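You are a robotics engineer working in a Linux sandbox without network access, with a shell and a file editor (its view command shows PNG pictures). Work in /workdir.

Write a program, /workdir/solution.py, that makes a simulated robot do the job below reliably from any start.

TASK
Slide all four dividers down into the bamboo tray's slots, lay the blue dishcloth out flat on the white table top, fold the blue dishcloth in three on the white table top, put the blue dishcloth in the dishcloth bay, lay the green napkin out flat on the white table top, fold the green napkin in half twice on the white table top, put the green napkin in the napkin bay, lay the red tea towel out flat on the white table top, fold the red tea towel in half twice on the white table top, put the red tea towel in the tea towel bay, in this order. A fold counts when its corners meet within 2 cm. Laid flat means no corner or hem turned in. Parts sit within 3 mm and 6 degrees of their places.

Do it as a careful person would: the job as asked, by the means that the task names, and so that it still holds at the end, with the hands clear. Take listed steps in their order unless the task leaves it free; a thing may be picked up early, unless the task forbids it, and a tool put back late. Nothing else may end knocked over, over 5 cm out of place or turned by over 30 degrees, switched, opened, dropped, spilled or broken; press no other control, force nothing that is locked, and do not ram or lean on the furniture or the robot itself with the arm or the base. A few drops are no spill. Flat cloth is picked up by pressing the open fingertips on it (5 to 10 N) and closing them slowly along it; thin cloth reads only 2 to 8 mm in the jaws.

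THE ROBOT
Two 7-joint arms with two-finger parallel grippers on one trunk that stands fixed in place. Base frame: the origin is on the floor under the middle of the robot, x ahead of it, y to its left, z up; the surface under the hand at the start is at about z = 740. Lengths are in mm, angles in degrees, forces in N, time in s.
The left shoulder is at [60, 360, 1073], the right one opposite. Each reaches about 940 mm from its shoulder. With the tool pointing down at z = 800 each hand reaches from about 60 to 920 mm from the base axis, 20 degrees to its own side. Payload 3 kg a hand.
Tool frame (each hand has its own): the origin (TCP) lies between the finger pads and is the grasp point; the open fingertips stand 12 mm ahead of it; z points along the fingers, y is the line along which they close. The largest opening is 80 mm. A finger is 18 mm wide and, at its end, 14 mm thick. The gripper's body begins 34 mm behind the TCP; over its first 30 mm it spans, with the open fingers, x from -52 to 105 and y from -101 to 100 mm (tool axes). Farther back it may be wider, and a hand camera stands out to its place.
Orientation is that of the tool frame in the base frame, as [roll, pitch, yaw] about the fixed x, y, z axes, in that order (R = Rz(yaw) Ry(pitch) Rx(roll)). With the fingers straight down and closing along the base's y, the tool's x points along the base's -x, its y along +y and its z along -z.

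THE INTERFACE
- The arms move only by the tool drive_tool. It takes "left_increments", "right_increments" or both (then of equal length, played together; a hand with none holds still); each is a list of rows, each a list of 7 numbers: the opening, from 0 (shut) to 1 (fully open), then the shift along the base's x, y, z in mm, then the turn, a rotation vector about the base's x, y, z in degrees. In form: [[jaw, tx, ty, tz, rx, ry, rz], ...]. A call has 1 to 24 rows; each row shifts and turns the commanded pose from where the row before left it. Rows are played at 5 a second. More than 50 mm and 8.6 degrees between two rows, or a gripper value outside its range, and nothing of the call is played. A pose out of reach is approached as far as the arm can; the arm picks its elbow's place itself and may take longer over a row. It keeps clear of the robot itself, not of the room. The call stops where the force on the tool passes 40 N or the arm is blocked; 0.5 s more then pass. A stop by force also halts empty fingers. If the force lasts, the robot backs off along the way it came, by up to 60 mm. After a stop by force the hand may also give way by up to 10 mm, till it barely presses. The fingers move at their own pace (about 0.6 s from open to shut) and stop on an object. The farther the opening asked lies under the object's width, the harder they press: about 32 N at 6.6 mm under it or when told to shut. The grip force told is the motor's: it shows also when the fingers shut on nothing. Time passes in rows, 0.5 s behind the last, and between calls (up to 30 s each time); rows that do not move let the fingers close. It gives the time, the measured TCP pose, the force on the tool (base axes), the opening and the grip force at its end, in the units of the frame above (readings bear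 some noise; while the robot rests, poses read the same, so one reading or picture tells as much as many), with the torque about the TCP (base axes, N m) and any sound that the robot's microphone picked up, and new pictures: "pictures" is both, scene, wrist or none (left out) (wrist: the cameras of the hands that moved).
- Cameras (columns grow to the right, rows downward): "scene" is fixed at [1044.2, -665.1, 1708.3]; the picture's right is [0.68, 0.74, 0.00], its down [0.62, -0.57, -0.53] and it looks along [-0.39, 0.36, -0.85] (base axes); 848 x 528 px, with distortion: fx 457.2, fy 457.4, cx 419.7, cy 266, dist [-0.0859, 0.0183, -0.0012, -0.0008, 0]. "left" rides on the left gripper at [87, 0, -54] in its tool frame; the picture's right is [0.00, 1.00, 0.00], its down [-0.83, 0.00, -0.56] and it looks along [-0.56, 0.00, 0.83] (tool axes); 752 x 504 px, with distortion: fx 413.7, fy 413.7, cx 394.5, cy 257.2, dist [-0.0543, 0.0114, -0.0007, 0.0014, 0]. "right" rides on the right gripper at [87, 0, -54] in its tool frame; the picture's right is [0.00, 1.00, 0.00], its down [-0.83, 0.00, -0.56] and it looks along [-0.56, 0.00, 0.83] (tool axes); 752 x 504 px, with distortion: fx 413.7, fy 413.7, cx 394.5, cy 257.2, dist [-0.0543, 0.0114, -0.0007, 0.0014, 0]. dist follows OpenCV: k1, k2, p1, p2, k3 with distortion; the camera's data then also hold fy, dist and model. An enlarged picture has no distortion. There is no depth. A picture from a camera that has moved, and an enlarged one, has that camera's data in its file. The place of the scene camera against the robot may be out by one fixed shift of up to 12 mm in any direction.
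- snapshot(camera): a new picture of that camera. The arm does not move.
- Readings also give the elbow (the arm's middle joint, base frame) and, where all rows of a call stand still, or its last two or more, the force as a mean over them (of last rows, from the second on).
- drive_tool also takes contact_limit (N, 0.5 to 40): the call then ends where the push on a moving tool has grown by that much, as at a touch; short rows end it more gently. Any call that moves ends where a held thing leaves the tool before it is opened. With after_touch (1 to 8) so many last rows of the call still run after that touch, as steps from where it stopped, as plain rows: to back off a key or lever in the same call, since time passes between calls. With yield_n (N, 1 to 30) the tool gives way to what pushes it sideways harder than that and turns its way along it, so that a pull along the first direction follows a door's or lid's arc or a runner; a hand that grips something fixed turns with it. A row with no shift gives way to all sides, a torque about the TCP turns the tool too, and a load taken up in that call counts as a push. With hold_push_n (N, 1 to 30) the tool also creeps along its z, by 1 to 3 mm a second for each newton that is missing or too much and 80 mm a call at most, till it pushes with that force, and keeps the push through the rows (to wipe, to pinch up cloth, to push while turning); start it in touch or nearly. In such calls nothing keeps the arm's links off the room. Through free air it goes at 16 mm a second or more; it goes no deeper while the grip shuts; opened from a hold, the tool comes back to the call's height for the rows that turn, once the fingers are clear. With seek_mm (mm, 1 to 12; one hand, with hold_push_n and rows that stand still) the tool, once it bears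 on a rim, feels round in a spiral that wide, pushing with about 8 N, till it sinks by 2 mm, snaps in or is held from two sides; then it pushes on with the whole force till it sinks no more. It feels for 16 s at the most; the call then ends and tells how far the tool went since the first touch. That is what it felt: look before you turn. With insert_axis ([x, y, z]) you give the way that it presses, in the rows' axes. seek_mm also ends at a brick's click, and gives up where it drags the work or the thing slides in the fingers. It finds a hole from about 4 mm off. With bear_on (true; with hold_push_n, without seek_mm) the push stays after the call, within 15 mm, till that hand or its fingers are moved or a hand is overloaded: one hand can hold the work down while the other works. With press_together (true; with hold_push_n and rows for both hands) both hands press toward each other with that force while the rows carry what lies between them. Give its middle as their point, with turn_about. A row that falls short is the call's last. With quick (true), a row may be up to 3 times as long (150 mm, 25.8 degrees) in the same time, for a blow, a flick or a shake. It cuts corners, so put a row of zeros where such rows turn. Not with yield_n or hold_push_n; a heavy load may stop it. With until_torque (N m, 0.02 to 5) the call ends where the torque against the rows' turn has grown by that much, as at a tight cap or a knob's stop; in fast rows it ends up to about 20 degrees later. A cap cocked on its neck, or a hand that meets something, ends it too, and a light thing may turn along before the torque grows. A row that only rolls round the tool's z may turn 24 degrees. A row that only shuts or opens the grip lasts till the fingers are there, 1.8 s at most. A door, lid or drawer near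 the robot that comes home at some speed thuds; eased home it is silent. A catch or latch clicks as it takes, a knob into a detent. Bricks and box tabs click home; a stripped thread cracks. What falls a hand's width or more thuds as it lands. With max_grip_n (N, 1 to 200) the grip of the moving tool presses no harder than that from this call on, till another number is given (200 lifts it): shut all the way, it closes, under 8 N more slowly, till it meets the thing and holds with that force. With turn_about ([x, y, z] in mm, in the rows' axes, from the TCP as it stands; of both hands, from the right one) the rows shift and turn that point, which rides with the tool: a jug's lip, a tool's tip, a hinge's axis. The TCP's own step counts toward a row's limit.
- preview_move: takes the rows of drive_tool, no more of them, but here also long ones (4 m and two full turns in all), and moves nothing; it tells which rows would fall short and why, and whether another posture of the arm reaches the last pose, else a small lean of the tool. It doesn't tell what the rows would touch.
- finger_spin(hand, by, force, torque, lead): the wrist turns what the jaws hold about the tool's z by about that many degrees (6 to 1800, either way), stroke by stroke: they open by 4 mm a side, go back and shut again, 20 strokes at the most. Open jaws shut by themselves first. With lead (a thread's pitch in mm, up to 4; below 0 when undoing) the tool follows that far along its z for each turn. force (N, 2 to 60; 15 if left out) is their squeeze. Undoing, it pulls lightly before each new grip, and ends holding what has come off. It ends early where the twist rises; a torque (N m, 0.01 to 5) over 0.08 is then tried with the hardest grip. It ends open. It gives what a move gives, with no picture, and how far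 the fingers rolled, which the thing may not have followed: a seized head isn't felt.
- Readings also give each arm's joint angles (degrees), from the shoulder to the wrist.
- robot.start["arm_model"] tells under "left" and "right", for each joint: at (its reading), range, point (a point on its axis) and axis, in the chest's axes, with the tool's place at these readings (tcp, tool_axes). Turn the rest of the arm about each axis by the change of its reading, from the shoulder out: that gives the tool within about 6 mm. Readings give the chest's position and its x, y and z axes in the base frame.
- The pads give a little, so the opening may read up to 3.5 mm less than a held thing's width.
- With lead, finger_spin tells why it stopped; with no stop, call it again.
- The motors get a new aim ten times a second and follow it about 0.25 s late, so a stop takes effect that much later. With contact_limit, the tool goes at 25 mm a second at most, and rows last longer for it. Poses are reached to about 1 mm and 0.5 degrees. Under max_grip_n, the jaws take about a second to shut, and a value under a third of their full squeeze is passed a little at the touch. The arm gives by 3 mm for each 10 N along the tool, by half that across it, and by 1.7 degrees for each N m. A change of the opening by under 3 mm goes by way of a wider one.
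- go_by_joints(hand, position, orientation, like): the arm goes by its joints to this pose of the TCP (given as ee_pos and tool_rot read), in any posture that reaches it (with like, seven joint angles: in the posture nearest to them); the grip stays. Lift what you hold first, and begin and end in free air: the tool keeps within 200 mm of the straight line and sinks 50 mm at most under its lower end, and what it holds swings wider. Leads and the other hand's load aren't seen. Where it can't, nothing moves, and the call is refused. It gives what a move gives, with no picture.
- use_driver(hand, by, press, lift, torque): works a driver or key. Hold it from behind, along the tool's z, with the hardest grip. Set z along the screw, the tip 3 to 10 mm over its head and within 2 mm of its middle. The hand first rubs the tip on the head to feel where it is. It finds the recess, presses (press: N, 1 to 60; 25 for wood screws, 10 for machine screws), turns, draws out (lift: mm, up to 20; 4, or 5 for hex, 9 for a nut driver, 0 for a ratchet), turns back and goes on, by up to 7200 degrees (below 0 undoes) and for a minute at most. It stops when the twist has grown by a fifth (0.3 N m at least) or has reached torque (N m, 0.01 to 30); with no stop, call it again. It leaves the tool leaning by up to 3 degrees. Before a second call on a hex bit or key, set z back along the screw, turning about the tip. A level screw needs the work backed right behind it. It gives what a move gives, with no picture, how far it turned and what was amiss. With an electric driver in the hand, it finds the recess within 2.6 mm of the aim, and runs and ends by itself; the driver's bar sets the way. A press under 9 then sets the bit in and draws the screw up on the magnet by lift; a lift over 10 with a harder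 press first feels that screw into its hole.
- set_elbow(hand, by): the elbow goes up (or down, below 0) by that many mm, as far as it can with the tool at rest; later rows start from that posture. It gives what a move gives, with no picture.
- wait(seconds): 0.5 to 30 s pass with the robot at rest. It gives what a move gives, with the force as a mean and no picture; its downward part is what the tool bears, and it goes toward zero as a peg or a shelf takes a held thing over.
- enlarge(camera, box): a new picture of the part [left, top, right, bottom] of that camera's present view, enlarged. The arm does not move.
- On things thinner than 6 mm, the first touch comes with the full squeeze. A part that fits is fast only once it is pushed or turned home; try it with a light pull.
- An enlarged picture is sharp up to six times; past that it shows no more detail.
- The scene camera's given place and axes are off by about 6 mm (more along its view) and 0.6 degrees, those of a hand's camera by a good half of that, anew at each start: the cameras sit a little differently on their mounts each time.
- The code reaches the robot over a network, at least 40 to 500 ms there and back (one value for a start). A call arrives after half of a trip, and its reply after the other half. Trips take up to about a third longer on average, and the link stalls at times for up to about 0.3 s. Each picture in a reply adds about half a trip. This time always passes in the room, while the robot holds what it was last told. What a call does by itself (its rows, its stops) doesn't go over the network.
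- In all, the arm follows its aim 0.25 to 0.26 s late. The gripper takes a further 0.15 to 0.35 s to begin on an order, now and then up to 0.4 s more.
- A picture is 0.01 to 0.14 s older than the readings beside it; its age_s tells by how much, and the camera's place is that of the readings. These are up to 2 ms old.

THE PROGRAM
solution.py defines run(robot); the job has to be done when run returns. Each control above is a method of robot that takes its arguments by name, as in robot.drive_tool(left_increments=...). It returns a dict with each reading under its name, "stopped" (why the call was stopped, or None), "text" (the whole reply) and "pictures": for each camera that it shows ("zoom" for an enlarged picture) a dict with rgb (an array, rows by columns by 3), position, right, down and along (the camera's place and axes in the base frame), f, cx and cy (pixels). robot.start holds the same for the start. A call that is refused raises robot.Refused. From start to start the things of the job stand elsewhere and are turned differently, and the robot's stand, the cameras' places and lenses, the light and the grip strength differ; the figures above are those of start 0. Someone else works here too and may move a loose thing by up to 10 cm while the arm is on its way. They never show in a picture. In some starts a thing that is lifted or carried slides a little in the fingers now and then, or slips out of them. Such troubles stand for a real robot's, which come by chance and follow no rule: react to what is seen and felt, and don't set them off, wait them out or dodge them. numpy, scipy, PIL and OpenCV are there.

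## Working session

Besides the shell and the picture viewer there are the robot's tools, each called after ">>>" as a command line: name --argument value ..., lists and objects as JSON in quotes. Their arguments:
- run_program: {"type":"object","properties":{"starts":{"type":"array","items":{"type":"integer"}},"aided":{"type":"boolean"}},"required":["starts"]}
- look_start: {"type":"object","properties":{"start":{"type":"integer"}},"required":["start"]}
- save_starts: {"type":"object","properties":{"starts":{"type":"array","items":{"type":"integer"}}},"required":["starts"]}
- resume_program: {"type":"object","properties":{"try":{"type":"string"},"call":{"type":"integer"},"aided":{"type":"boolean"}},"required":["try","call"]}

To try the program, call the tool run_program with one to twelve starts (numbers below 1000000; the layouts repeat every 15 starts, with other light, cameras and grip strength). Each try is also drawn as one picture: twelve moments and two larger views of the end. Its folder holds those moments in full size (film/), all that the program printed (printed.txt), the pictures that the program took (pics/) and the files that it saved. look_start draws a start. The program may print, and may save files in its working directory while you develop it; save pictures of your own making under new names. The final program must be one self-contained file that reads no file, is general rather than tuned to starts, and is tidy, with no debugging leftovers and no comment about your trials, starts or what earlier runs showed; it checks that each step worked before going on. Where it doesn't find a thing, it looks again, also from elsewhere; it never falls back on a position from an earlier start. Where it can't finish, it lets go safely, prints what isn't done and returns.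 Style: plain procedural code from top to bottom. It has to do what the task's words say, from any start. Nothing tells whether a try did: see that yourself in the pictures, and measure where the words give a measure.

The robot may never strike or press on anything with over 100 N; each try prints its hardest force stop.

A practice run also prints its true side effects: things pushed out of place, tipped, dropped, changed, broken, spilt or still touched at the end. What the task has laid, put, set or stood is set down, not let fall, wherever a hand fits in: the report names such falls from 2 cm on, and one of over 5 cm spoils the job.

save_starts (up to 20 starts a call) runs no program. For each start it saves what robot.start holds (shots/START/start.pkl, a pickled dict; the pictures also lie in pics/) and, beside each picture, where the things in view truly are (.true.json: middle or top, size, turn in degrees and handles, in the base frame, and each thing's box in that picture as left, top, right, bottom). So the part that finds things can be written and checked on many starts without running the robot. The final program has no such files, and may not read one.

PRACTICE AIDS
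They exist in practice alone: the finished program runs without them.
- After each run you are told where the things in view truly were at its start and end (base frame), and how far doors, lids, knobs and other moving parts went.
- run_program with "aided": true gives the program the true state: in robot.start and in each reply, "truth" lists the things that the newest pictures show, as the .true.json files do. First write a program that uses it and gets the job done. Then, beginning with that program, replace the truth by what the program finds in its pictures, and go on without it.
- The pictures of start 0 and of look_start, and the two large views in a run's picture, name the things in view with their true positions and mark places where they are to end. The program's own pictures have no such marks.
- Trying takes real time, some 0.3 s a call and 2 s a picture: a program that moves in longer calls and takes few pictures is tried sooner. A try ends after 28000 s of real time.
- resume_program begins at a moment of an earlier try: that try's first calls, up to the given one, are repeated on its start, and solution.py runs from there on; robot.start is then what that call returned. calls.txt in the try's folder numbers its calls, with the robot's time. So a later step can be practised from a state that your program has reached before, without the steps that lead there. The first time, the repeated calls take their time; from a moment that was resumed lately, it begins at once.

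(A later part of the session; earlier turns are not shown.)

```bash
cd /workdir && cat src/g_flatten.py
```

```text
# ---------------------------------------------------------------- laying a cloth out flat

SPREAD_AXIS = {"left": 90, "right": 72}


def is_flat(name, outline):
    """Whether the outline is that of the whole cloth, with all four corners out, and the cloth lies well for folding."""
    short, long = CLOTHS[name]["sides"]
    corners = quadrangle_of(outline)
    misfit = min(np.abs(side_lengths(corners) - [a, b, a, b]).max() for a, b in ((short, long), (long, short)))
    sharp = [c["tip"] for c in corners_of(outline, np.zeros(len(outline), bool), CLOTHS[name]["leg"]) if c["rating"] > 0.6]
    out = [np.linalg.norm(outline - c, axis=1).min() < 8.5 or any(np.linalg.norm(tip - c) < 13 for tip in sharp) for c in corners]
    return (misfit < 14 and departure(outline, corners)[0] < 11 and all(out) and area_of(outline) > 0.955 * short * long
            and corners[:, 0].min() > state["edge"] and first_fold_grip(name, outline) is not None)


def has_dog_ear(name, outline):
    """Whether the cloth lies spread out with no more than the tip of a corner turned in."""
    return area_of(outline) > 0.97 * np.prod(CLOTHS[name]["sides"]) and 8.5 < departure(outline, quadrangle_of(outline))[1] < 27


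def rate(name, corners, shunned, on_top):
    """Give each corner its worth and the way to pinch it: on its top layer, or else astride all its layers.

    shunned lists the places at which pinches have missed."""
    for corner in corners:
        misses = sum(np.linalg.norm((corner["tip"] - p)[:2]) < 15 for p in shunned)
        single = on_top and corner["angle"] > 65
        corner["worth"] = (corner["rating"] + 0.05) * 0.35 ** misses
        corner["gap"] = CLOTHS[name]["gap"] if single else 60
        corner["depth"] = (corner["gap"] / 2 + 13 if single else 18) + np.clip((88 - corner["angle"]) / 5, 0, 8) + 5 * min(misses, 2)
    return corners


def corners_from(name, outline, cut, origin):
    """The outline's corners and its point farthest from the origin; each tells how far out it lies, from 0 to 1."""
    corners = corners_of(outline, cut, CLOTHS[name]["leg"])[:8]
    distances = np.linalg.norm((outline - origin)[:, :2], axis=1) * (outline[:, 0] > state["edge"] + 25)
    k = distances.argmax()
    if not cut[k]:
        around = outline.take(range(k - 35, k + 36), 0, mode="wrap").mean(0)
        corners.append({"tip": outline[k], "inward": bearing(around - outline[k]), "angle": 66, "rating": 0.08})
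    return [{**corner, "out": np.linalg.norm((corner["tip"] - origin)[:2]) / max(distances[k], 1)} for corner in corners]


def blunt_corners(outline):
    """The four corners of a cloth that lies nearly flat; the bluntest has the best rating."""
    corners = quadrangle_of(outline)
    tips = (corners + outline[np.linalg.norm(outline[:, None] - corners, axis=2).argmin(0)]) / 2
    bluntest = np.linalg.norm(tips - corners, axis=1).argmax()
    return [{"tip": tip, "inward": bearing(middle_of(outline) - tip), "angle": 88, "rating": 6 if k == bluntest else 0.5, "out": 1.0}
            for k, tip in enumerate(tips)]


def corner_pose(hand, corner, toward=None, lean=0):
    """The spot and orientation at which a hand pinches a corner, or None; toward is the yaw that leaves it untwisted."""
    spot = at(corner["tip"] + (corner["depth"] - lean / 3 * (corner["gap"] == 60)) * heading(corner["inward"]), TABLE)
    middle = bearing(spot - SHOULDER[hand]) - 45 * SIDE[hand]
    toward = middle if toward is None else toward
    wanted = toward + wrap(corner["inward"] - toward)
    yaw = np.clip(wanted, max(middle - 155, -40 * SIDE[hand] - 175), min(middle + 155, -40 * SIDE[hand] + 175))
    R = leaning(hand, spot, yaw, lean * (abs(wrap(yaw - toward)) < 80))
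    on_table = spot[0] - abs(heading(yaw)[1]) * (corner["gap"] / 2 + 7) > state["edge"] + 6 and not inside_tray(spot, 60)
    return (spot, R) if R is not None and on_table and abs(yaw - wanted) < 25 else None


def hands_fit(poses):
    """Whether both hands can stand at these spots without meeting."""
    if any(pose is None for pose in poses.values()):
        return False
    chord = at(sum(SIDE[hand] * (spot - 110 * R[:, 2]) for hand, (spot, R) in poses.items()), 0)
    facing = [-SIDE[hand] * unit(chord) @ R for hand, (_, R) in poses.items()]
    bulk = sum(max(55, 130 * abs(y) + 15 * abs(x), 115 * x + 30 * abs(y)) for x, y, _ in facing)
    arms = np.interp(bearing(chord), [0, 45, 90, 135, 180], [228, 111, 111, 168, 261])
    return 3 < bearing(chord) < 177 and np.linalg.norm(chord) > max(bulk, arms) + 18


def like_a_side(name, distance):
    """How well a distance between two corners fits a side of the cloth, from 0 to 1; the long side counts for more."""
    return max(weight * math.exp(-((distance - side + 8) / 28) ** 2) for side, weight in zip(CLOTHS[name]["sides"], (0.6, 1.0)))


def best_pair(name, corners):
    """The two corners that promise most when taken with both hands, as {hand: (corner, pose)}; empty if none do."""
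    best = (0.12, {})
    for (right, left), lean in itertools.product(itertools.permutations(corners, 2), (0, 9, 17)):
        distance, axis = np.linalg.norm(left["tip"] - right["tip"]), axis_from(right["tip"], left["tip"])
        merit = right["worth"] * left["worth"] * (0.2 + like_a_side(name, distance)) * (distance > 185) * (1 - lean / 100)
        if merit > best[0]:
            poses = {"left": corner_pose("left", left, axis - 180, lean), "right": corner_pose("right", right, axis, lean)}
            if hands_fit(poses):
                best = (merit, {"left": (left, poses["left"]), "right": (right, poses["right"])})
    return best[1]


def best_single(corners, power):
    """The corner that promises most for one hand, as best_pair gives them; power tells how much lying far out counts."""
    for corner in sorted(corners, key=lambda c: -c["worth"] * c["out"] ** power):
        for hand in sorted(HANDS, key=lambda h: np.linalg.norm(corner["tip"] - SHOULDER[h])):
            pose = corner_pose(hand, corner)
            if pose is not None and corner["worth"] > 0.04:
                return {hand: (corner, pose)}
    return {}


def best_partner(name, corners, holder, for_side):
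    """The corner that the free hand had best take; for_side is the rating over which one at a side's distance beats the farthest."""
    hand, held = OTHER[holder], at(position(holder), TABLE)

    def merit(corner):
        distance = np.linalg.norm(corner["tip"] - held) + 12
        return corner["worth"] * ((corner["rating"] > for_side) * like_a_side(name, distance) + 0.3 * corner["out"] ** 10) * (distance > 150)

    for corner, lean in itertools.product(sorted(corners, key=merit, reverse=True), (0, 9, 17, 22)):
        ends = {hand: corner["tip"], holder: held}
        pose = corner_pose(hand, corner, axis_from(ends["right"], ends["left"]) - 90 - 90 * SIDE[hand], lean)
        if merit(corner) > 0.001 and hands_fit({hand: pose, holder: (held, orientation(holder))}):
            return {hand: (corner, pose)}
    return {}


def pinch_corners(chosen, shunned):
    """Pinch the chosen corners and try the hold. Gives the rating of what each hand holds; a missed place is shunned."""
    gaps = {hand: corner["gap"] for hand, (corner, _) in chosen.items()}
    pinch({hand: pose for hand, (_, pose) in chosen.items()}, gaps)
    arrived = {hand: np.linalg.norm(position(hand) - spot) < 35 for hand, (_, (spot, _)) in chosen.items()}
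    rise(chosen, 30)
    note("held", {hand: (opening(hand), round(math.degrees(math.acos(min(-aim(hand)[1][2, 2], 1))))) for hand in chosen})
    missed = [hand for hand in chosen if not has_cloth(hand)]
    for hand in missed:
        shunned += [chosen[hand][0]["tip"]] * (1 if arrived[hand] else 4)
    let_go(missed, max(gaps.values()))
    return {hand: corner["rating"] for hand, (corner, _) in chosen.items() if hand not in missed}


def take_up(name, outline, cut, shunned, layered, tries):
    """Take a lying cloth by two corners, by one, or anywhere; the choice varies from try to try.

    Gives for each hand that has hold how surely that is a true corner."""
    share = area_of(outline) / np.prod(CLOTHS[name]["sides"])
    doubled = layered and share < 0.65
    creases = middle_of(outline) + 60 * doubled * heading(60)
    corners = blunt_corners(outline) if has_dog_ear(name, outline) else corners_from(name, outline, cut, creases)
    rate(name, corners, shunned, doubled or (share > 0.9 and tries % 3 == 0 < tries))
    chosen = (not doubled and tries % 5 != 4 and best_pair(name, corners)) or best_single(corners, 5 if doubled else 0.75)
    shot("take %s %.2f" % (tries, share), outline, corners, [c["tip"] for c, _ in chosen.values()])
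    if chosen and not (doubled and tries % 2):
        return {hand: rating * (0.2 if doubled else 1) for hand, rating in pinch_corners(chosen, shunned).items()}
    hand = take_heap(outline, outline[0] if doubled else middle_of(outline))
    return {hand: 0} if hand else {}


def lean_back(hand, yaw):
    """The waypoint at which a hand that holds the cloth leaves room for the other one."""
    p = aim(hand)[0]
    return carry(hand, at(p, TABLE + 38 + 32 * inside_tray(p, 130)), tool(yaw, 20, yaw))


def corner_of_tail(name, outline, cut, holder, shunned, on_top):
    """The corner to take of a cloth that was drawn out by one hand, as best_partner gives it."""
    held, (short, long) = at(position(holder), TABLE), CLOTHS[name]["sides"]
    corners = rate(name, corners_from(name, outline, cut, held), shunned, on_top)
    by_corner = np.linalg.norm(outline - held, axis=1).max() > 0.8 * math.hypot(short, long)
    for corner in corners:
        if by_corner and CLOTHS[name]["beside"] and corner["out"] > 0.97:
            k = np.linalg.norm(outline - corner["tip"], axis=1).argmin() + CLOTHS[name]["beside"] * SIDE[holder]
            tip = outline[k % len(outline)]
            corner.update(tip=tip, inward=bearing(held - tip), gap=44, depth=24 + 5 * len(shunned), rating=0.01, beside=True)
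    return best_partner(name, corners, holder, 0.72 if by_corner and short == long else 1)


def corner_of_flap(name, view, outline, cut, holder, shunned):
    """The corner to take of a cloth that was spread out double: that of its upper flap, as far as the checks tell."""
    held, (short, long) = at(position(holder), TABLE), CLOTHS[name]["sides"]
    outward = SPREAD_AXIS[holder] + 90
    corners = [corner for aside in (-22, 22) for corner in corners_from(name, outline, cut, held - 3000 * heading(outward + aside))
               if (corner["tip"] - held) @ heading(outward) > 90]
    for corner in rate(name, corners, shunned, short == long):
        corner["out"] = 0.85
        if short < long:
            change = wrap(weave_of(view, outline, corner["tip"]) - weave_of(view, outline, middle_of(outline)), 90)
            corner["worth"] *= 0.02 + math.exp(-(change / 6) ** 2)
    return best_partner(name, corners, holder, -1)


def take_partner(name, holder, on_top, spread_out):
    """Take a second corner of the drawn-out or spread-out cloth with the free hand. Gives the corner, or None."""
    hand, shunned = OTHER[holder], []
    yaw = yaw_and_swing(holder, aim(holder)[1])[0] - 32 * SIDE[holder] * spread_out
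    while len(shunned) < 4 and has_cloth(holder):
        view = look(hand, (590, position(holder)[1] + 270 * SIDE[hand]), 480, -180 * SIDE[hand], lean_back(holder, yaw))
        outline, cut = outline_of(view, name)
        if outline is None:
            break
        if spread_out:
            chosen = corner_of_flap(name, view, outline, cut, holder, shunned)
        else:
            chosen = corner_of_tail(name, outline, cut, holder, shunned, on_top)
        shot("%s %s" % ("apex" if spread_out else "partner", "B" if chosen and "beside" in chosen[hand][0] else on_top), outline, corners_of(outline, cut, CLOTHS[name]["leg"]), [c["tip"] for c, _ in chosen.values()])
        if not chosen:
            break
        if pinch_corners(chosen, shunned):
            return chosen[hand][0]
    return None


def hang_and_draw(name, hand):
    """Let the cloth hang from one hand, and draw it out over the table so that its other corners show; the hand keeps hold."""
    length, tail = math.hypot(*CLOTHS[name]["sides"]) - 16, -102 * SIDE[hand]
    end, R = work_place(710, SIDE[hand] * (length - 170)), tool(tail)

    def place(back, height, **pace):
        return carry(hand, over(end + back * heading(tail), R, height), R, **pace)

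    p, now, _ = aim(hand)
    go(both(carry(hand, at([max(p[0], state["edge"] + 70), p[1]], max(p[2], TABLE + 0.8 * length)), now), park(OTHER[hand])),
       place(length + 50, length + 40, speed=220), way(hand, rows=4))
    if has_cloth(hand):
        go(place(50, 34), place(0, 18, speed=150))


def stretch(name):
    """Lift the cloth with both hands and pull it straight between them. Gives their distance then, or 0 if one lost hold."""
    short, long = CLOTHS[name]["sides"]
    right, left = aim("right")[0], aim("left")[0]
    span, top = max(np.linalg.norm((left - right)[:2]) - 6, 130), (work_place(700), long + 5, 90)
    rise(HANDS, 70)
    if both_hold():
        go(*swing(span, (at((left + right) / 2, TABLE), 130, axis_from(right, left)), top), hold(span, *top, rows=2))
    if both_hold():
        before = position("left") - position("right")
        more = max(math.hypot(short, long) - 10 - span, 10) / 2
        go(both(*[way(hand, aim(hand)[0] + SIDE[hand] * more * heading(90), speed=25) for hand in HANDS]), contact_limit=2.5)
        span += (position("left") - position("right") - before)[1] - 8
    note("stretched", round(np.linalg.norm((left - right)[:2])), round(span), [opening(h) for h in HANDS], (state["reply"]["stopped"] or "")[:70])
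    watch("taut", 150)
    return span * both_hold()


def spread(name, span, holder):
    """Draw the hanging cloth out toward the far side, so that its lower corners show; only one hand keeps hold."""
    height, axis = min(CLOTHS[name]["sides"][1], 290) - 20, SPREAD_AXIS[holder]
    go(hold(span, work_place(530), height + 20, axis, speed=200), hold(span, work_place(530), height, axis, rows=2),
       hold(span, work_place(715), 36, axis, speed=200), hold(span, work_place(765), 12, axis, speed=150))
    spread_out = both_hold()
    if spread_out:
        let_go([OTHER[holder]])
    return spread_out


def share_on_table(name, span, length):
    """How much of the table behind a hem that is held at the near edge the cloth covers; the arms may hide a part of it."""
    edge, y = state["edge"], work_place(0)[1]
    view = scene_view([work_place(x, side) for x, side in ((edge, -330), (1000, -330), (1000, 330), (edge, 330))])
    box = (edge + 20, edge + length, y - span / 2 - 50, y + span / 2 + 50)
    cloth = ndimage.binary_opening(table_map([view], box, TABLE + 3, 4, colour_test(name)) > 0.5)
    points = np.r_[plane_grid(box, TABLE, 4)[cloth], [position(hand) for hand in HANDS]]
    behind = plane_grid((edge + 55, edge + length - 80, y - span / 2 + 15, y + span / 2 - 15), TABLE, 4)
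    return covers(cv2.convexHull(np.float32(points[:, :2]))[:, 0], behind).mean()


def lay_by_hem(name, span, length):
    """Draw the hanging cloth down on the table, and let its held hem go past the near edge, where that falls open.

    Where too little of the cloth lies on the table to keep it there, it is lifted again. Gives whether it was laid."""
    start, end = work_place(880), work_place(state["edge"] - 20)
    shallow = min(150, (start - end)[0] + 12 - length)
    go(hold(span, work_place(700), length + 10, 90), hold(span, start, length - 5, 90, speed=150), hold(span, start, length - 5, 90, rows=3))
    if both_hold():
        go(hold(span, start - [shallow, 0, 0], length - 50, 90, speed=400), hold(span, end + [70, 0, 0], 32, 90, speed=300),
           hold(span, end, 8, 90, speed=150))
    covered = share_on_table(name, span, length)
    note("covered", covered, both_hold())
    watch("held", 110)
    if both_hold() and covered > 0.78:
        let_go(HANDS)
        return True
    if both_hold():
        go(hold(span, end, 60, 90), hold(span, work_place(640), length, 90))
    return False


def lay_by_a_side(name, trust, layered):
    """Pass the held cloth from corner to corner till two of one side are held, and lay it down by them.

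    Gives the length of the sides that then run away from the robot; None if it was set down anyhow."""
    short, long = CLOTHS[name]["sides"]
    weaker, spread_out, alone = min(trust, key=trust.get), False, 0
    for turns in range(6):
        held = [hand for hand in HANDS if has_cloth(hand)]
        if not held or alone > 1:
            break
        if len(held) == 1:
            if not spread_out:
                hang_and_draw(name, held[0])
            corner = take_partner(name, held[0], layered and turns % 2 == 1, spread_out)
            trust[OTHER[held[0]]] = 1
            weaker = OTHER[held[0]] if spread_out or "beside" in (corner or {}) else held[0]
            alone = 0 if corner else alone + (not spread_out)
        span, spread_out = stretch(name) if both_hold() and trust[weaker] else 0, False
        if span > long + 8:
            spread_out = spread(name, span, OTHER[weaker])
            continue
        length = long if span < short - 10 else short
        if 145 < span < long - 6 and lay_by_hem(name, span, length):
            return length
        layered = layered or 0 < span < long
        if both_hold():
            let_go([weaker])
    set_down_cloth()
    return None


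def whole_side(name, outline, cut):
    """The poses for pinching a nearly flat cloth along the side that is most surely whole, and the length that then hangs.

    The table's edge opens a dog-ear that lies under the near hem, so the cloth is turned over if one has stayed there."""
    short, long = CLOTHS[name]["sides"]
    corners, turn_over = corners_of(outline, cut, CLOTHS[name]["leg"])[:6], False
    if has_dog_ear(name, outline):
        corners = blunt_corners(outline)
        turn_over = max(corners, key=lambda c: c["rating"])["tip"][0] < middle_of(outline)[0]
    best = (0.06, None)
    for right, left in itertools.permutations(corners, 2):
        (a, b), axis = (right["tip"], left["tip"]), axis_from(right["tip"], left["tip"])
        side = min(short, long, key=lambda length: abs(length - np.linalg.norm(b - a)))
        behind = (middle_of(outline) - a) @ heading(axis - 90) < 0
        ahead = heading(axis - 90 + 180 * behind)
        merit = (math.sqrt(right["rating"] * left["rating"]) * math.exp(-((np.linalg.norm(b - a) - side) / 12) ** 2) * (side / long) ** 2
                 * np.interp(axis, [-10, 45, 120, 190], [0.6, 1, 1, 0.4]) * (0.8 if behind else 0.1 if turn_over else 1))
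        square = ((outline - a) @ ahead).min() > -14 and covers(outline, [a + 11 * heading(axis), b - 11 * heading(axis)] + 55 * ahead).all()
        if merit > best[0] and square and min(a[0], b[0]) > state["edge"] + 8:
            poses = grip_across(np.array([a, a + 60 * ahead, b + 60 * ahead, b]), 1 / 2)
            best = (merit, (poses, short + long - side)) if poses else best
    return best[1]


def lay_again(name, poses, length):
    """Lift a nearly flat cloth along one side, so that it hangs smooth, and lay it down anew. Gives what lay_by_a_side gives."""
    span = take_across(poses, CLOTHS[name]["gap"], 8) and stretch(name)
    if span and lay_by_hem(name, span, length):
        return length
    set_down_cloth()
    return None


def stroking(hand, start, end, yaw, lean):
    """The spot and orientation for a stroke of the shut fingers that keeps the gripper's body off the table, or None."""
    farthest = max(start, end, key=lambda p: np.linalg.norm(p - SHOULDER[hand]))
    body = np.array([(x, side * y, -34) for x, y in ((-32, 100), (32, 100), (105, 30)) for side in (-1, 1)])
    for angle in (yaw, -138 * SIDE[hand], -160 * SIDE[hand]):
        R = reaching(hand, over(farthest, DOWN), tool(angle, lean, angle))
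        if (body @ R[2]).min() > -7 and reach_margin(hand, over(farthest, R), R) > 0:
            return start, R
    return None


def draw_smooth(name, outline, length):
    """Press the shut fingers on the far corners and draw the cloth away by them, which rolls out what lies behind."""
    short = CLOTHS[name]["sides"][0]
    corners, (points, depths) = quadrangle_of(outline), inner_points(outline)
    near_hem = min(bay_place(name)[0], 590) - short / 6 if CLOTHS[name]["thirds"] else state["edge"] + (36 if length == short else 27)
    for back, farthest, lean in itertools.product((20, 80), (850, 835, 820, 805), (0, 10, 18)):
        poses, pulls = {}, {}
        for hand, corner in zip(HANDS, corners[[2, 1]]):
            spot = points[(np.linalg.norm(points - corner + [back, 14 * SIDE[hand], 0], axis=1) + 20 * np.maximum(12 - depths, 0)).argmin()]
            pull = min(np.clip(near_hem + length - corner[0], 20, 200), farthest - spot[0])
            pulls[hand] = np.array([pull, SIDE[hand] * (2 if pull > 30 else 8), 0])
            poses[hand] = stroking(hand, spot, spot + pulls[hand], (lean - 120) * SIDE[hand], lean)
        if hands_fit(poses):
            if press_on(poses, dict.fromkeys(HANDS, 4), 4):
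                go(both(*[way(hand, aim(hand)[0] + pulls[hand], speed=60) for hand in HANDS]), hold_push_n=4)
            note("drawn", farthest, lean, pulls, state["reply"]["stopped"])
            rise(HANDS)
            return


def lay_out_flat(name, near, layered):
    """Lay a cloth out and smooth it till it lies flat. Gives its outline, or None.

    layered tells that the cloth may lie doubled, corner on corner."""
    length, strokes, again, tries, shunned = None, 0, 0, 0, []
    while time_left():
        outline, cut = find_cloth(name, near)
        if outline is None or is_flat(name, outline):
            return outline
        near, share = middle_of(outline), area_of(outline) / np.prod(CLOTHS[name]["sides"])
        overhangs = outline[:, 0].min() < state["edge"] + 4
        side = share > 0.68 and again < 2 and whole_side(name, outline, cut)
        if length and share > 0.55 and strokes < 1 + overhangs * (1 + 2 * (share > 0.9)):
            shot("draw %.2f" % share, outline)
            draw_smooth(name, outline, length)
            near, strokes = near + [40, 0, 0], strokes + 1
        elif side:
            shot("again %.2f" % share, outline, corners_of(outline, cut, CLOTHS[name]["leg"]), [p for p, _ in side[0].values()])
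            length = lay_again(name, *side)
            near, strokes, again = work_place(620), 0, again + 1
        else:
            trust, length = take_up(name, outline, cut, shunned, layered, tries), None
            if trust:
                length = lay_by_a_side(name, trust, layered)
                near, strokes, again, tries, shunned, layered = work_place(620), 0, 0, tries + 1, [], not length
    return None
```

```bash
cd /workdir && cat src/f_handling.py src/h_folding.py
```

```text
# ---------------------------------------------------------------- handling cloth

SIDE = {"left": 1, "right": -1}
OTHER = {"left": "right", "right": "left"}


def work_place(x, y=0.0):
    """A point of the table, with y counted from the line beside the tray on which the cloths are worked."""
    return np.array([x, np.clip(state["home"][1] + 505, -60, 60) + y, TABLE])


def reaching(hand, p, R):
    """The orientation R, leaning out no more than it must for the hand to reach p."""
    axis = heading(bearing(np.asarray(p) - SHOULDER[hand]) - 90)
    leans = np.arange(0, 71, 2.0)
    margins = [reach_margin(hand, p, turn(axis, lean) @ R) for lean in leans]
    return turn(axis, leans[np.argmax(np.minimum(margins, 8))]) @ R


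def carry(hand, p, R, **pace):
    return way(hand, p, reaching(hand, p, R), **pace)


def has_cloth(hand):
    return aim(hand)[2] < 0.1 and 0.8 < opening(hand) < 40


def both_hold():
    return all(map(has_cloth, HANDS))


def see_cloth(name, near, height):
    """Look down on a cloth till all of it shows. Gives its outline, and where the picture cuts that off."""
    for _ in range(3):
        hand = "left" if near[1] > 0 else "right"
        back, level = (0, TABLE + 9) if inside_tray(near) else (0.15 * height, TABLE + 2)
        view = look(hand, near - [back, 0, 0], height, -180 * SIDE[hand], park(OTHER[hand]))
        outline, cut = outline_of(view, name, level)
        if outline is None or not cut.any():
            break
        near, height = at((outline.min(0) + outline.max(0)) / 2, TABLE), height + 40
    return outline, cut


def find_cloth(name, near, height=480):
    """As see_cloth, but a cloth that isn't there is sought all over the table. The outline is None if it is nowhere."""
    outline, cut = see_cloth(name, near, height)
    for place in (work_place(680, 300), work_place(680, -100), at(state["tray"], TABLE), work_place(900, 100)):
        if outline is None:
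            outline, cut = see_cloth(name, place, 540)
    return outline, cut


def over(spot, R, height=0.0):
    """Where the TCP is when the fingertips' lowest edge stands this high over cloth at the spot."""
    edge = FINGERTIP * R[:, 2] - 9 * R[:, 0] * np.clip(R[2, 0] * 8, -1, 1)
    return at(spot, TABLE + 3 + height) - edge


def leaning(hand, spot, yaw, lean=0.0, most=24):
    """The orientation for a pinch, leaning only so that both fingertips stay level; None where the spot is out of reach."""
    for change in sorted(range(-50, 19, 2), key=abs):
        R = tool(yaw, lean + change, yaw)
        if -most <= lean + change <= 23 and reach_margin(hand, over(spot, R, 28), R) > 2:
            return R
    return None


def press_on(poses, gaps, force):
    """Set the fingertips down on the cloth; poses gives each hand's spot and orientation. Gives whether they got there."""
    def above(height, **pace):
        return both(*[way(hand, over(spot, R, height), R, **pace) for hand, (spot, R) in poses.items()])

    for hand in poses:
        unwind(hand)
    go(both(*[carry(hand, over(spot, R, 80), R, jaw=gaps[hand], speed=450) for hand, (spot, R) in poses.items()],
            *[park(hand) for hand in HANDS if hand not in poses and not has_cloth(hand)]))
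    if any(inside_tray(spot, 40) for spot, _ in poses.values()):
        go(above(9, speed=25), contact_limit=4)
    else:
        go(above(28, speed=140), above(6, speed=60))
    if any(np.linalg.norm((position(hand) - over(spot, R))[:2]) > 10 for hand, (spot, R) in poses.items()):
        note("press_on missed", [position(hand) - over(spot, R) for hand, (spot, R) in poses.items()])
        return False
    for _ in range(3):
        go(both(*[way(hand, rows=5) for hand in poses]), hold_push_n=force)
        if all(state["reply"][hand + "_force"][2] > force / 3 for hand in poses):
            break
    return True


def pinch(poses, gaps, force=7):
    """Press the open fingertips on the cloth and close them slowly along it. Gives whether every hand got hold."""
    if press_on(poses, gaps, force):
        for _ in range(3):
            if not go(both(*[way(hand, jaw=0, rows=3) for hand in poses]), hold_push_n=force)["stopped"]:
                break
    note("pinch", {h: (gaps[h], position(h)[2], opening(h)) for h in poses})
    return all(map(has_cloth, poses))


def rise(hands, height=70):
    go(both(*[carry(hand, aim(hand)[0] + height * UP, aim(hand)[1], speed=200) for hand in hands]))


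def let_go(hands, gap=60):
    if hands:
        go(both(*[way(hand, jaw=gap) for hand in hands]))
        rise(hands)


def release(hands, outward, gap):
    """Undo a pinch: the finger on the cloth's side stays where it is while the other one opens toward the bearing."""
    shifts = {hand: at(aim(hand)[1][:, 1] * (aim(hand)[1][:, 1] @ heading(outward)), 0) for hand in hands}
    if go(both(*[way(hand, aim(hand)[0] + shifts[hand] * gap / 2, jaw=gap, rows=5) for hand in hands]),
          both(*[way(hand, rows=2) for hand in hands]))["stopped"]:
        go(both(*[way(hand, jaw=gap) for hand in hands]))
    rise(hands, 90)


def set_down_cloth():
    """Bring whatever cloth is still held well over the table, lower it, and let go with both hands."""
    for _ in range(3):
        held = [hand for hand in HANDS if has_cloth(hand)]
        nearest = min((position(hand)[0] for hand in held), default=np.inf)
        if nearest < state["edge"] + 90:
            rise(held, 70)
            inward = [state["edge"] + 230 - nearest, 0, 0]
            go(both(*[carry(hand, aim(hand)[0] + inward, aim(hand)[1], speed=150) if hand in held else park(hand) for hand in HANDS]))
    if held:
        floor = TABLE + 35 + TRAY_RIM * any(inside_tray(aim(hand)[0], 110) for hand in held)
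        go(both(*[carry(hand, at(aim(hand)[0], min(floor, aim(hand)[0][2])), aim(hand)[1], speed=150) for hand in held]))
    let_go(HANDS)


def take_heap(outline, near):
    """Pinch a cloth near a point, well within its outline and clear of the tray's walls. Gives the hand that holds it, or None."""
    points, depths = inner_points(outline)
    walls = distance_to(tray_shape()[1:], state["tray"], points + 30 * UP)
    merit = (np.minimum(depths, 40) - 3 * np.maximum(42 - walls, 0) - 3 * np.maximum(state["edge"] + 45 - points[:, 0], 0)
             - np.linalg.norm(points - near, axis=1) / 6)
    merits = {hand: merit - np.maximum(np.linalg.norm((points - SHOULDER[hand])[:, :2], axis=1) - 700, 0) ** 2 / 1000
              - 100 * (hand == "left") * inside_tray(points, 100) for hand in HANDS}
    hand = max(HANDS, key=lambda h: merits[h].max())
    spot = points[merits[hand].argmax()]
    gap = 70 if walls[merits[hand].argmax()] > 65 else 44
    R = leaning(hand, spot, bearing(spot - SHOULDER[hand]) - 180 * SIDE[hand], most=34)
    if R is not None and pinch({hand: (spot, R)}, {hand: gap}):
        return hand
    let_go([hand], gap)
    return None


def clear_work_area(names):
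    """Move those of these cloths aside that lie where another one is to be spread out."""
    for name, aside in zip(names[::-1], (work_place(670, 430), work_place(880, 350))):
        near = work_place(750, 250)
        for _ in range(3):
            outline, _ = find_cloth(name, near)
            if outline is None or outline[:, 1].min() > work_place(0, 235)[1] - 40 * (outline[:, 0].min() > 790):
                break
            shot("aside " + name, outline)
            near = middle_of(outline)
            hand = take_heap(outline, near)
            if hand:
                R, height = aim(hand)[1], TABLE + 0.75 * CLOTHS[name]["sides"][1]
                goal = aside if hand == "left" else work_place(680, 50)
                go(carry(hand, at(aim(hand)[0], height), R), carry(hand, at(goal, height), R), way(hand, rows=2),
                   carry(hand, at(goal, TABLE + 45), R, speed=150))
                near = at(position(hand), TABLE)
                set_down_cloth()


def hem_leans(axis, span):
    """The yaw and lean of each hand at a hem that runs from the right one to the left one; close together, they lean apart."""
    room = np.interp(wrap(axis - 90) + 90, [-15, 0, 45, 90, 135, 180], [330, 285, 180, 180, 195, 320])
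    lean = np.clip((room - span) / 6, 0, 17)
    return {hand: (axis - 90 - 90 * SIDE[hand], lean * (1 - 0.3 * SIDE[hand] * heading(axis)[0])) for hand in HANDS}


def hold(span, middle, height, axis, **pace):
    """The waypoint at which a held hem lies along this axis, this high over the place of its middle."""
    ways = []
    for hand, (yaw, lean) in hem_leans(axis, span).items():
        R = tool(yaw, lean, yaw)
        ways.append(carry(hand, over(middle + SIDE[hand] * span / 2 * heading(axis), R, height), R, **pace))
    return both(*ways)


def swing(span, first, last, **pace):
    """Waypoints that take a held hem in small turns from one (middle, height, axis) to another."""
    count = max(math.ceil(abs(last[2] - first[2]) / 15), 1)
    return [hold(span, *[a + (b - a) * k / count for a, b in zip(first, last)], **pace) for k in range(count + 1)]


def axis_from(right, left):
    return wrap(bearing(left - right) - 90) + 90


def grip_across(corners, share):
    """The poses for pinching a cloth at its left and right side, this share of the way along it; None if out of reach."""
    right, left = corners[0] + share * (corners[1] - corners[0]), corners[3] + share * (corners[2] - corners[3])
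    axis = axis_from(right, left)
    spots = {"left": at(left - 11 * heading(axis), TABLE), "right": at(right + 11 * heading(axis), TABLE)}
    leans = hem_leans(axis, np.linalg.norm(spots["left"] - spots["right"]))
    poses = {hand: (spot, leaning(hand, spot, *leans[hand], most=36)) for hand, spot in spots.items()}
    return poses if -15 < axis < 195 and all(R is not None for _, R in poses.values()) else None


def fingertips(hand):
    """The spot of the table over which the fingertips' lowest edge stands, at that edge's height over a cloth."""
    return position(hand) - over([0, 0], orientation(hand)) + TABLE * UP


def unpinch(hands, gap):
    """Open the fingers along the cloth, which pushes back what they have gathered."""
    go(both(*[way(hand, jaw=gap, rows=5) for hand in hands]), hold_push_n=5)
    rise(hands)


def take_across(poses, gap, force):
    """Pinch with both hands and try the hold. Gives the span, the middle and the axis of the line between them, or None."""
    if not poses:
        return None
    if pinch(poses, dict.fromkeys(HANDS, gap), force):
        left, right = (at(fingertips(hand), TABLE) for hand in HANDS)
        rise(HANDS, 10)
        note("across", [opening(h) for h in HANDS], left - poses["left"][0], right - poses["right"][0], [state["reply"][h + "_force"] for h in HANDS])
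        if both_hold():
            return np.linalg.norm(left - right) + 1, (left + right) / 2, axis_from(right, left)
        rise(HANDS, -8)
    unpinch(HANDS, gap)
    return None


# ---------------------------------------------------------------- folding a cloth and putting it in its bay

FARTHEST_BAY = 735.0
PUSH_GAP = 40.0


def bay_place(name, inward=TRAY_WIDTH / 2, z=TABLE):
    """A point on the middle line of the cloth's bay, this far in from the outside of the tray's left wall."""
    return placed(state["tray"], [BAYS[name][0] * state["way round"], TRAY_WIDTH / 2 - inward, z - TABLE])


def first_fold_grip(name, outline):
    """The poses for pinching a flat cloth to fold it along its long sides; None where it lies badly for that."""
    corners, (short, long) = quadrangle_of(outline), CLOTHS[name]["sides"]
    if CLOTHS[name]["thirds"]:
        return grip_across(corners, 2 / 3) if abs(axis_from(*corners[[0, 3]]) - 90) < 25 else None
    turned = [np.roll(corners, k, 0) for k in (0, 1, -1)]
    grips = [grip_across(c, 1 / 2 + 5 / short) for c in turned if side_lengths(c)[3] > long - 30]
    return next((grip for grip in grips if grip), None)


def fold_in_three(name, outline, gap):
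    """Carry the line two thirds of the way in over to the near hem, so that the cloth lies in three layers."""
    line = take_across(first_fold_grip(name, outline), gap, 8)
    if line:
        span, middle, axis = line
        third = CLOTHS[name]["sides"][0] / 3
        radius = third - gap / 2
        arc = ((15 - third, 18), (-0.4 * radius, 0.7 * radius), (0.3 * radius, 0.75 * radius), (0.75 * radius, 0.5 * radius), (radius - 3, 13))
        lay_crease(gap, axis + 90, *[hold(span, middle + (third + s) * heading(axis + 90), height, axis, speed=80) for s, height in arc])
    state["facing"] = 90
    return middle_of(outline)


def lay_crease(gap, outward, *ways):
    """Carry the pinched crease along the waypoints and undo the pinch; a cloth that doesn't get there is just set down."""
    if both_hold():
        go(*ways)
        note("down", [(opening(h), state["reply"][h + "_force"]) for h in HANDS], (state["reply"]["stopped"] or "")[:60])
        watch("down", 70)
    if both_hold() and all(np.linalg.norm(position(hand) - ways[-1][hand][0]) < 25 for hand in HANDS):
        release(HANDS, outward, gap)
    else:
        set_down_cloth()


def fold_once(name, outline, gap):
    """Lift the cloth by its middle line till both halves hang, and draw them down on the table, crease first.

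    The strip is laid aslant, so that both hands fit at its middle."""
    short, long = CLOTHS[name]["sides"]
    place, back = work_place(600 + long / 6, 10), heading(-45)
    line = take_across(first_fold_grip(name, outline), gap, 8)
    if line:
        span, middle, axis = line
        free, crease = (short - gap) / 2, place - (short / 4 - gap / 2) * back
        start = crease + (free + 45) * back
        go(*swing(span, (middle, free + 25, axis), (start, free + 25, 45), speed=130), hold(span, start, free + 15, 45, rows=4))
        path = ((free + 20, free - 10), (free / 2 + 32, free / 2 + 5), (40, 25), (0, 8))
        lay_crease(gap, 135, *[hold(span, crease + s * back, height, 45, speed=120) for s, height in path])
    return place


def take_ridge(outline, gap, least):
    """Take a strip across its middle, with both of its layers in both hands; a pinch thinner than least is undone.

    The left hand pinches the crease and raises a ridge from there; the right one shuts on that ridge at the open side.
    Gives the span, the middle and the axis of the line between the hands, or None."""
    corners = seen_along(quadrangle_of(outline), 45)
    right, left = at(corners[:2].mean(0), TABLE), at(corners[2:].mean(0), TABLE)
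    axis = axis_from(right, left)
    left = at(outline[np.linalg.norm(outline - left, axis=1).argmin()], TABLE)
    crease, hem = left - 5 * heading(axis), left - 104 * heading(axis)
    R = leaning("left", crease, axis - 180, 8)
    if R is None:
        return None
    if not pinch({"left": (crease, R)}, {"left": gap}, 8) or opening("left") < least:
        unpinch(["left"], gap)
        return None
    astride = tool(axis, 22, axis)
    unwind("right")
    go(carry("right", over(hem - 60 * heading(axis), astride, 90), astride, jaw=80, speed=450),
       carry("right", over(hem, astride, 8), astride, speed=150))
    watch("ridge 0", 0)
    for height in (30, 42, 56):
        R = tool(axis - 180, 8 + 0.45 * height, axis - 180)
        go(carry("left", over(crease, R, height), R, speed=50))
        watch("ridge %d" % height, 0)
        go(way("right", jaw=13, rows=6), carry("right", over(hem, astride, height - 10), astride, rows=3), way("right", jaw=0, rows=3))
        note("ridge", height, [opening(h) for h in HANDS], fingertips("left") - crease, fingertips("right") - hem, state["reply"]["stopped"])
        watch("shut", 0)
        if both_hold():
            return np.linalg.norm(fingertips("left") - fingertips("right")), (crease + hem) / 2, axis
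        go(way("right", jaw=80), carry("right", over(hem, astride, 8), astride))
    set_down_cloth()
    return None


def fold_again(name, outline, gap, least):
    """Lift the strip by its middle, and draw both halves over the table's near edge, which lays them on one another.

    The right hand has more cloth in its jaws, so it stays a little behind, which keeps the crease square to the pull."""
    edge, long = state["edge"], CLOTHS[name]["sides"][1]
    crease = np.clip(bay_place(name)[0], edge + long / 2 + 50, FARTHEST_BAY - 15)
    line = take_ridge(outline, gap, least)
    if line:
        span, middle, axis = line
        top = (long - gap) / 2 + 25
        go(*swing(span, (middle, top, axis), (work_place(580), top, 90), speed=130))
        watch("lifted", 80)
        if both_hold():
            go(*[hold(span, work_place(edge - 115), height, 90, speed=200) for height in (top, 10)])
        path = ((edge - 35, 9, 100), (edge + 25, 8, 60), (edge + 60, 10, 130), (crease, 9, 130))
        lay_crease(gap, 0, *[hold(span, work_place(x), height, 85, speed=speed) for x, height, speed in path])
    state["facing"] = 180
    return work_place(crease - long / 4)


def take_crease(edge, inward):
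    """Pinch a folded cloth at the middle of its last crease: the inner finger rests on it, and the outer one pushes it up."""
    if press_on({"right": (edge + 12 * heading(inward), tool(inward - 90))}, {"right": PUSH_GAP}, 3):
        steps = ((0, PUSH_GAP - 5, 1), (14, 0, 7), (16, 0, 1), (16, 0, 2))
        go(*[way("right", aim("right")[0] + shift * heading(inward), jaw=jaw, rows=rows) for shift, jaw, rows in steps], hold_push_n=3)
    note("pushed", position("right")[2], opening("right"), state["reply"]["stopped"])
    return has_cloth("right")


def tow(name, inward, trail):
    """Tow the held cloth over the table and the tray's wall into its bay.

    The hand turns as the cloth trails behind it, and swings wide to bring the tail in line with the bay."""
    p, R, _ = aim("right")
    offset, tail = yaw_and_swing("right", R)[0] - inward, at(p, TABLE) + trail * heading(inward)
    end, across = TRAY_WIDTH / 2 + 0.45 * trail + 5, heading(state["tray"][3])
    depths, heights = (-100, -25, 30, 0.6 * end, end - 25, end), (p[2] - TABLE + 16, 90, 90, 63, 38, 24)
    ways, p = [way("right", p + 12 * UP, speed=60)], at(p, TABLE)
    depth = TRAY_WIDTH / 2 - own_axes(state["tray"], p)[1]
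    while depth < end - 1:
        wide = np.clip(0.6 * (bay_place(name) - tail) @ across, -45, 45) * np.clip(-depth / 120, 0, 1)
        p = p + min(23, end - depth) * unit(bay_place(name, depth + 60) + wide * across - p)
        depth, tail = TRAY_WIDTH / 2 - own_axes(state["tray"], p)[1], p + trail * unit(tail - p)
        ways.append(way("right", p + np.interp(depth, depths, heights) * UP, tool(bearing(tail - p) + offset), speed=120))
    go(*ways)
    state["facing"] = yaw_and_swing("right", orientation("right"))[0] - offset
    watch("towed", 70)


def put_in_bay(name, near):
    """Bring the bay within reach, and tow the folded cloth into it."""
    if locate_tray() is not None and bay_place(name)[0] > FARTHEST_BAY + 10:
        slide_tray(state["tray"] - [bay_place(name)[0] - FARTHEST_BAY, 0, 0, 0, 0, 0])
        locate_tray()
    outline, _ = find_cloth(name, near, 380)
    if outline is None:
        return
    corners = seen_along(quadrangle_of(outline), state["facing"])
    edge, tail = at(corners[[0, 3]].mean(0), TABLE), at(corners[[1, 2]].mean(0), TABLE)
    inward, length = bearing(tail - edge) % 360, np.linalg.norm(tail - edge)
    if CLOTHS[name]["thirds"]:
        if pinch({"right": (edge + 20 * heading(inward), tool(inward))}, {"right": 80}, 9):
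            tow(name, inward, length - 20)
        let_go(["right"], 50)
    else:
        if take_crease(edge, inward):
            tow(name, inward, length - 30)
        release(["right"], state["facing"] - 180, PUSH_GAP)


def fits_size(outline, size, room):
    """Whether an outline is a rectangle of this width and length, neither of which it passes by more than its room."""
    corners, room = quadrangle_of(outline), np.resize(room, 4)
    misfits = [np.roll(side_lengths(corners), k) - np.resize(size, 4) for k in (0, 1)]
    return any(m.min() > -1.4 * room.max() and (m < room).all() for m in misfits) and max(departure(outline, corners)) < room.max()


def stage_of(name, outline, room):
    """How far a cloth has come, as far as its outline tells; room is how far the layers of a fold may stand out."""
    short, long = CLOTHS[name]["sides"]
    folded = (short / 3, long) if CLOTHS[name]["thirds"] else (short / 2, long / 2)
    if inside_tray(outline).any():
        in_bay = (np.abs((outline - bay_place(name)) @ axes_of(state["tray"]))[:, :2] < [BAYS[name][1] / 2 + 8, 156]).all()
        return "in its bay" if in_bay and fits_size(outline, folded, room + 5) else "crumpled"
    if fits_size(outline, folded, room):
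        return "folded"
    if fits_size(outline, (short / 2, long), (room / 2 + 1, room + 5)):
        return "folded once"
    return "flat" if is_flat(name, outline) else "crumpled"


def put_away(name):
    """Lay a cloth flat, fold it and put it in its bay. A step that fails is repeated; a spoilt fold is begun anew."""
    stages = ["crumpled", "flat"] + ["folded once"] * (not CLOTHS[name]["thirds"]) + ["folded", "in its bay"]
    stage, near, repeats, setbacks = "crumpled", work_place(700, 250), 0, 0
    while stage != "in its bay":
        if stage == "crumpled":
            outline = lay_out_flat(name, near, setbacks > 0)
        else:
            if stage == "folded":
                put_in_bay(name, near)
                near = bay_place(name)
            elif stage == "folded once":
                near = fold_again(name, outline, 50 + 4 * repeats, CLOTHS[name]["double"] * (repeats < 2))
            elif CLOTHS[name]["thirds"]:
                near = fold_in_three(name, outline, CLOTHS[name]["gap"] + 5 * repeats)
            else:
                near = fold_once(name, outline, CLOTHS[name]["gap"] + 5 * repeats)
            outline, _ = find_cloth(name, near, 400)
        if outline is None:
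            break
        shown, near = stage_of(name, outline, min(14 + setbacks, 20)), middle_of(outline)
        shot("%s > %s" % (stage, shown), outline, marks=quadrangle_of(outline), fold=True)
        if shown == stages[stages.index(stage) + 1]:
            stage, repeats = shown, 0
        elif shown == stage and repeats < 2:
            repeats += 1
        else:
            stage, repeats, setbacks = "crumpled", 0, setbacks + 1
    return stage
```

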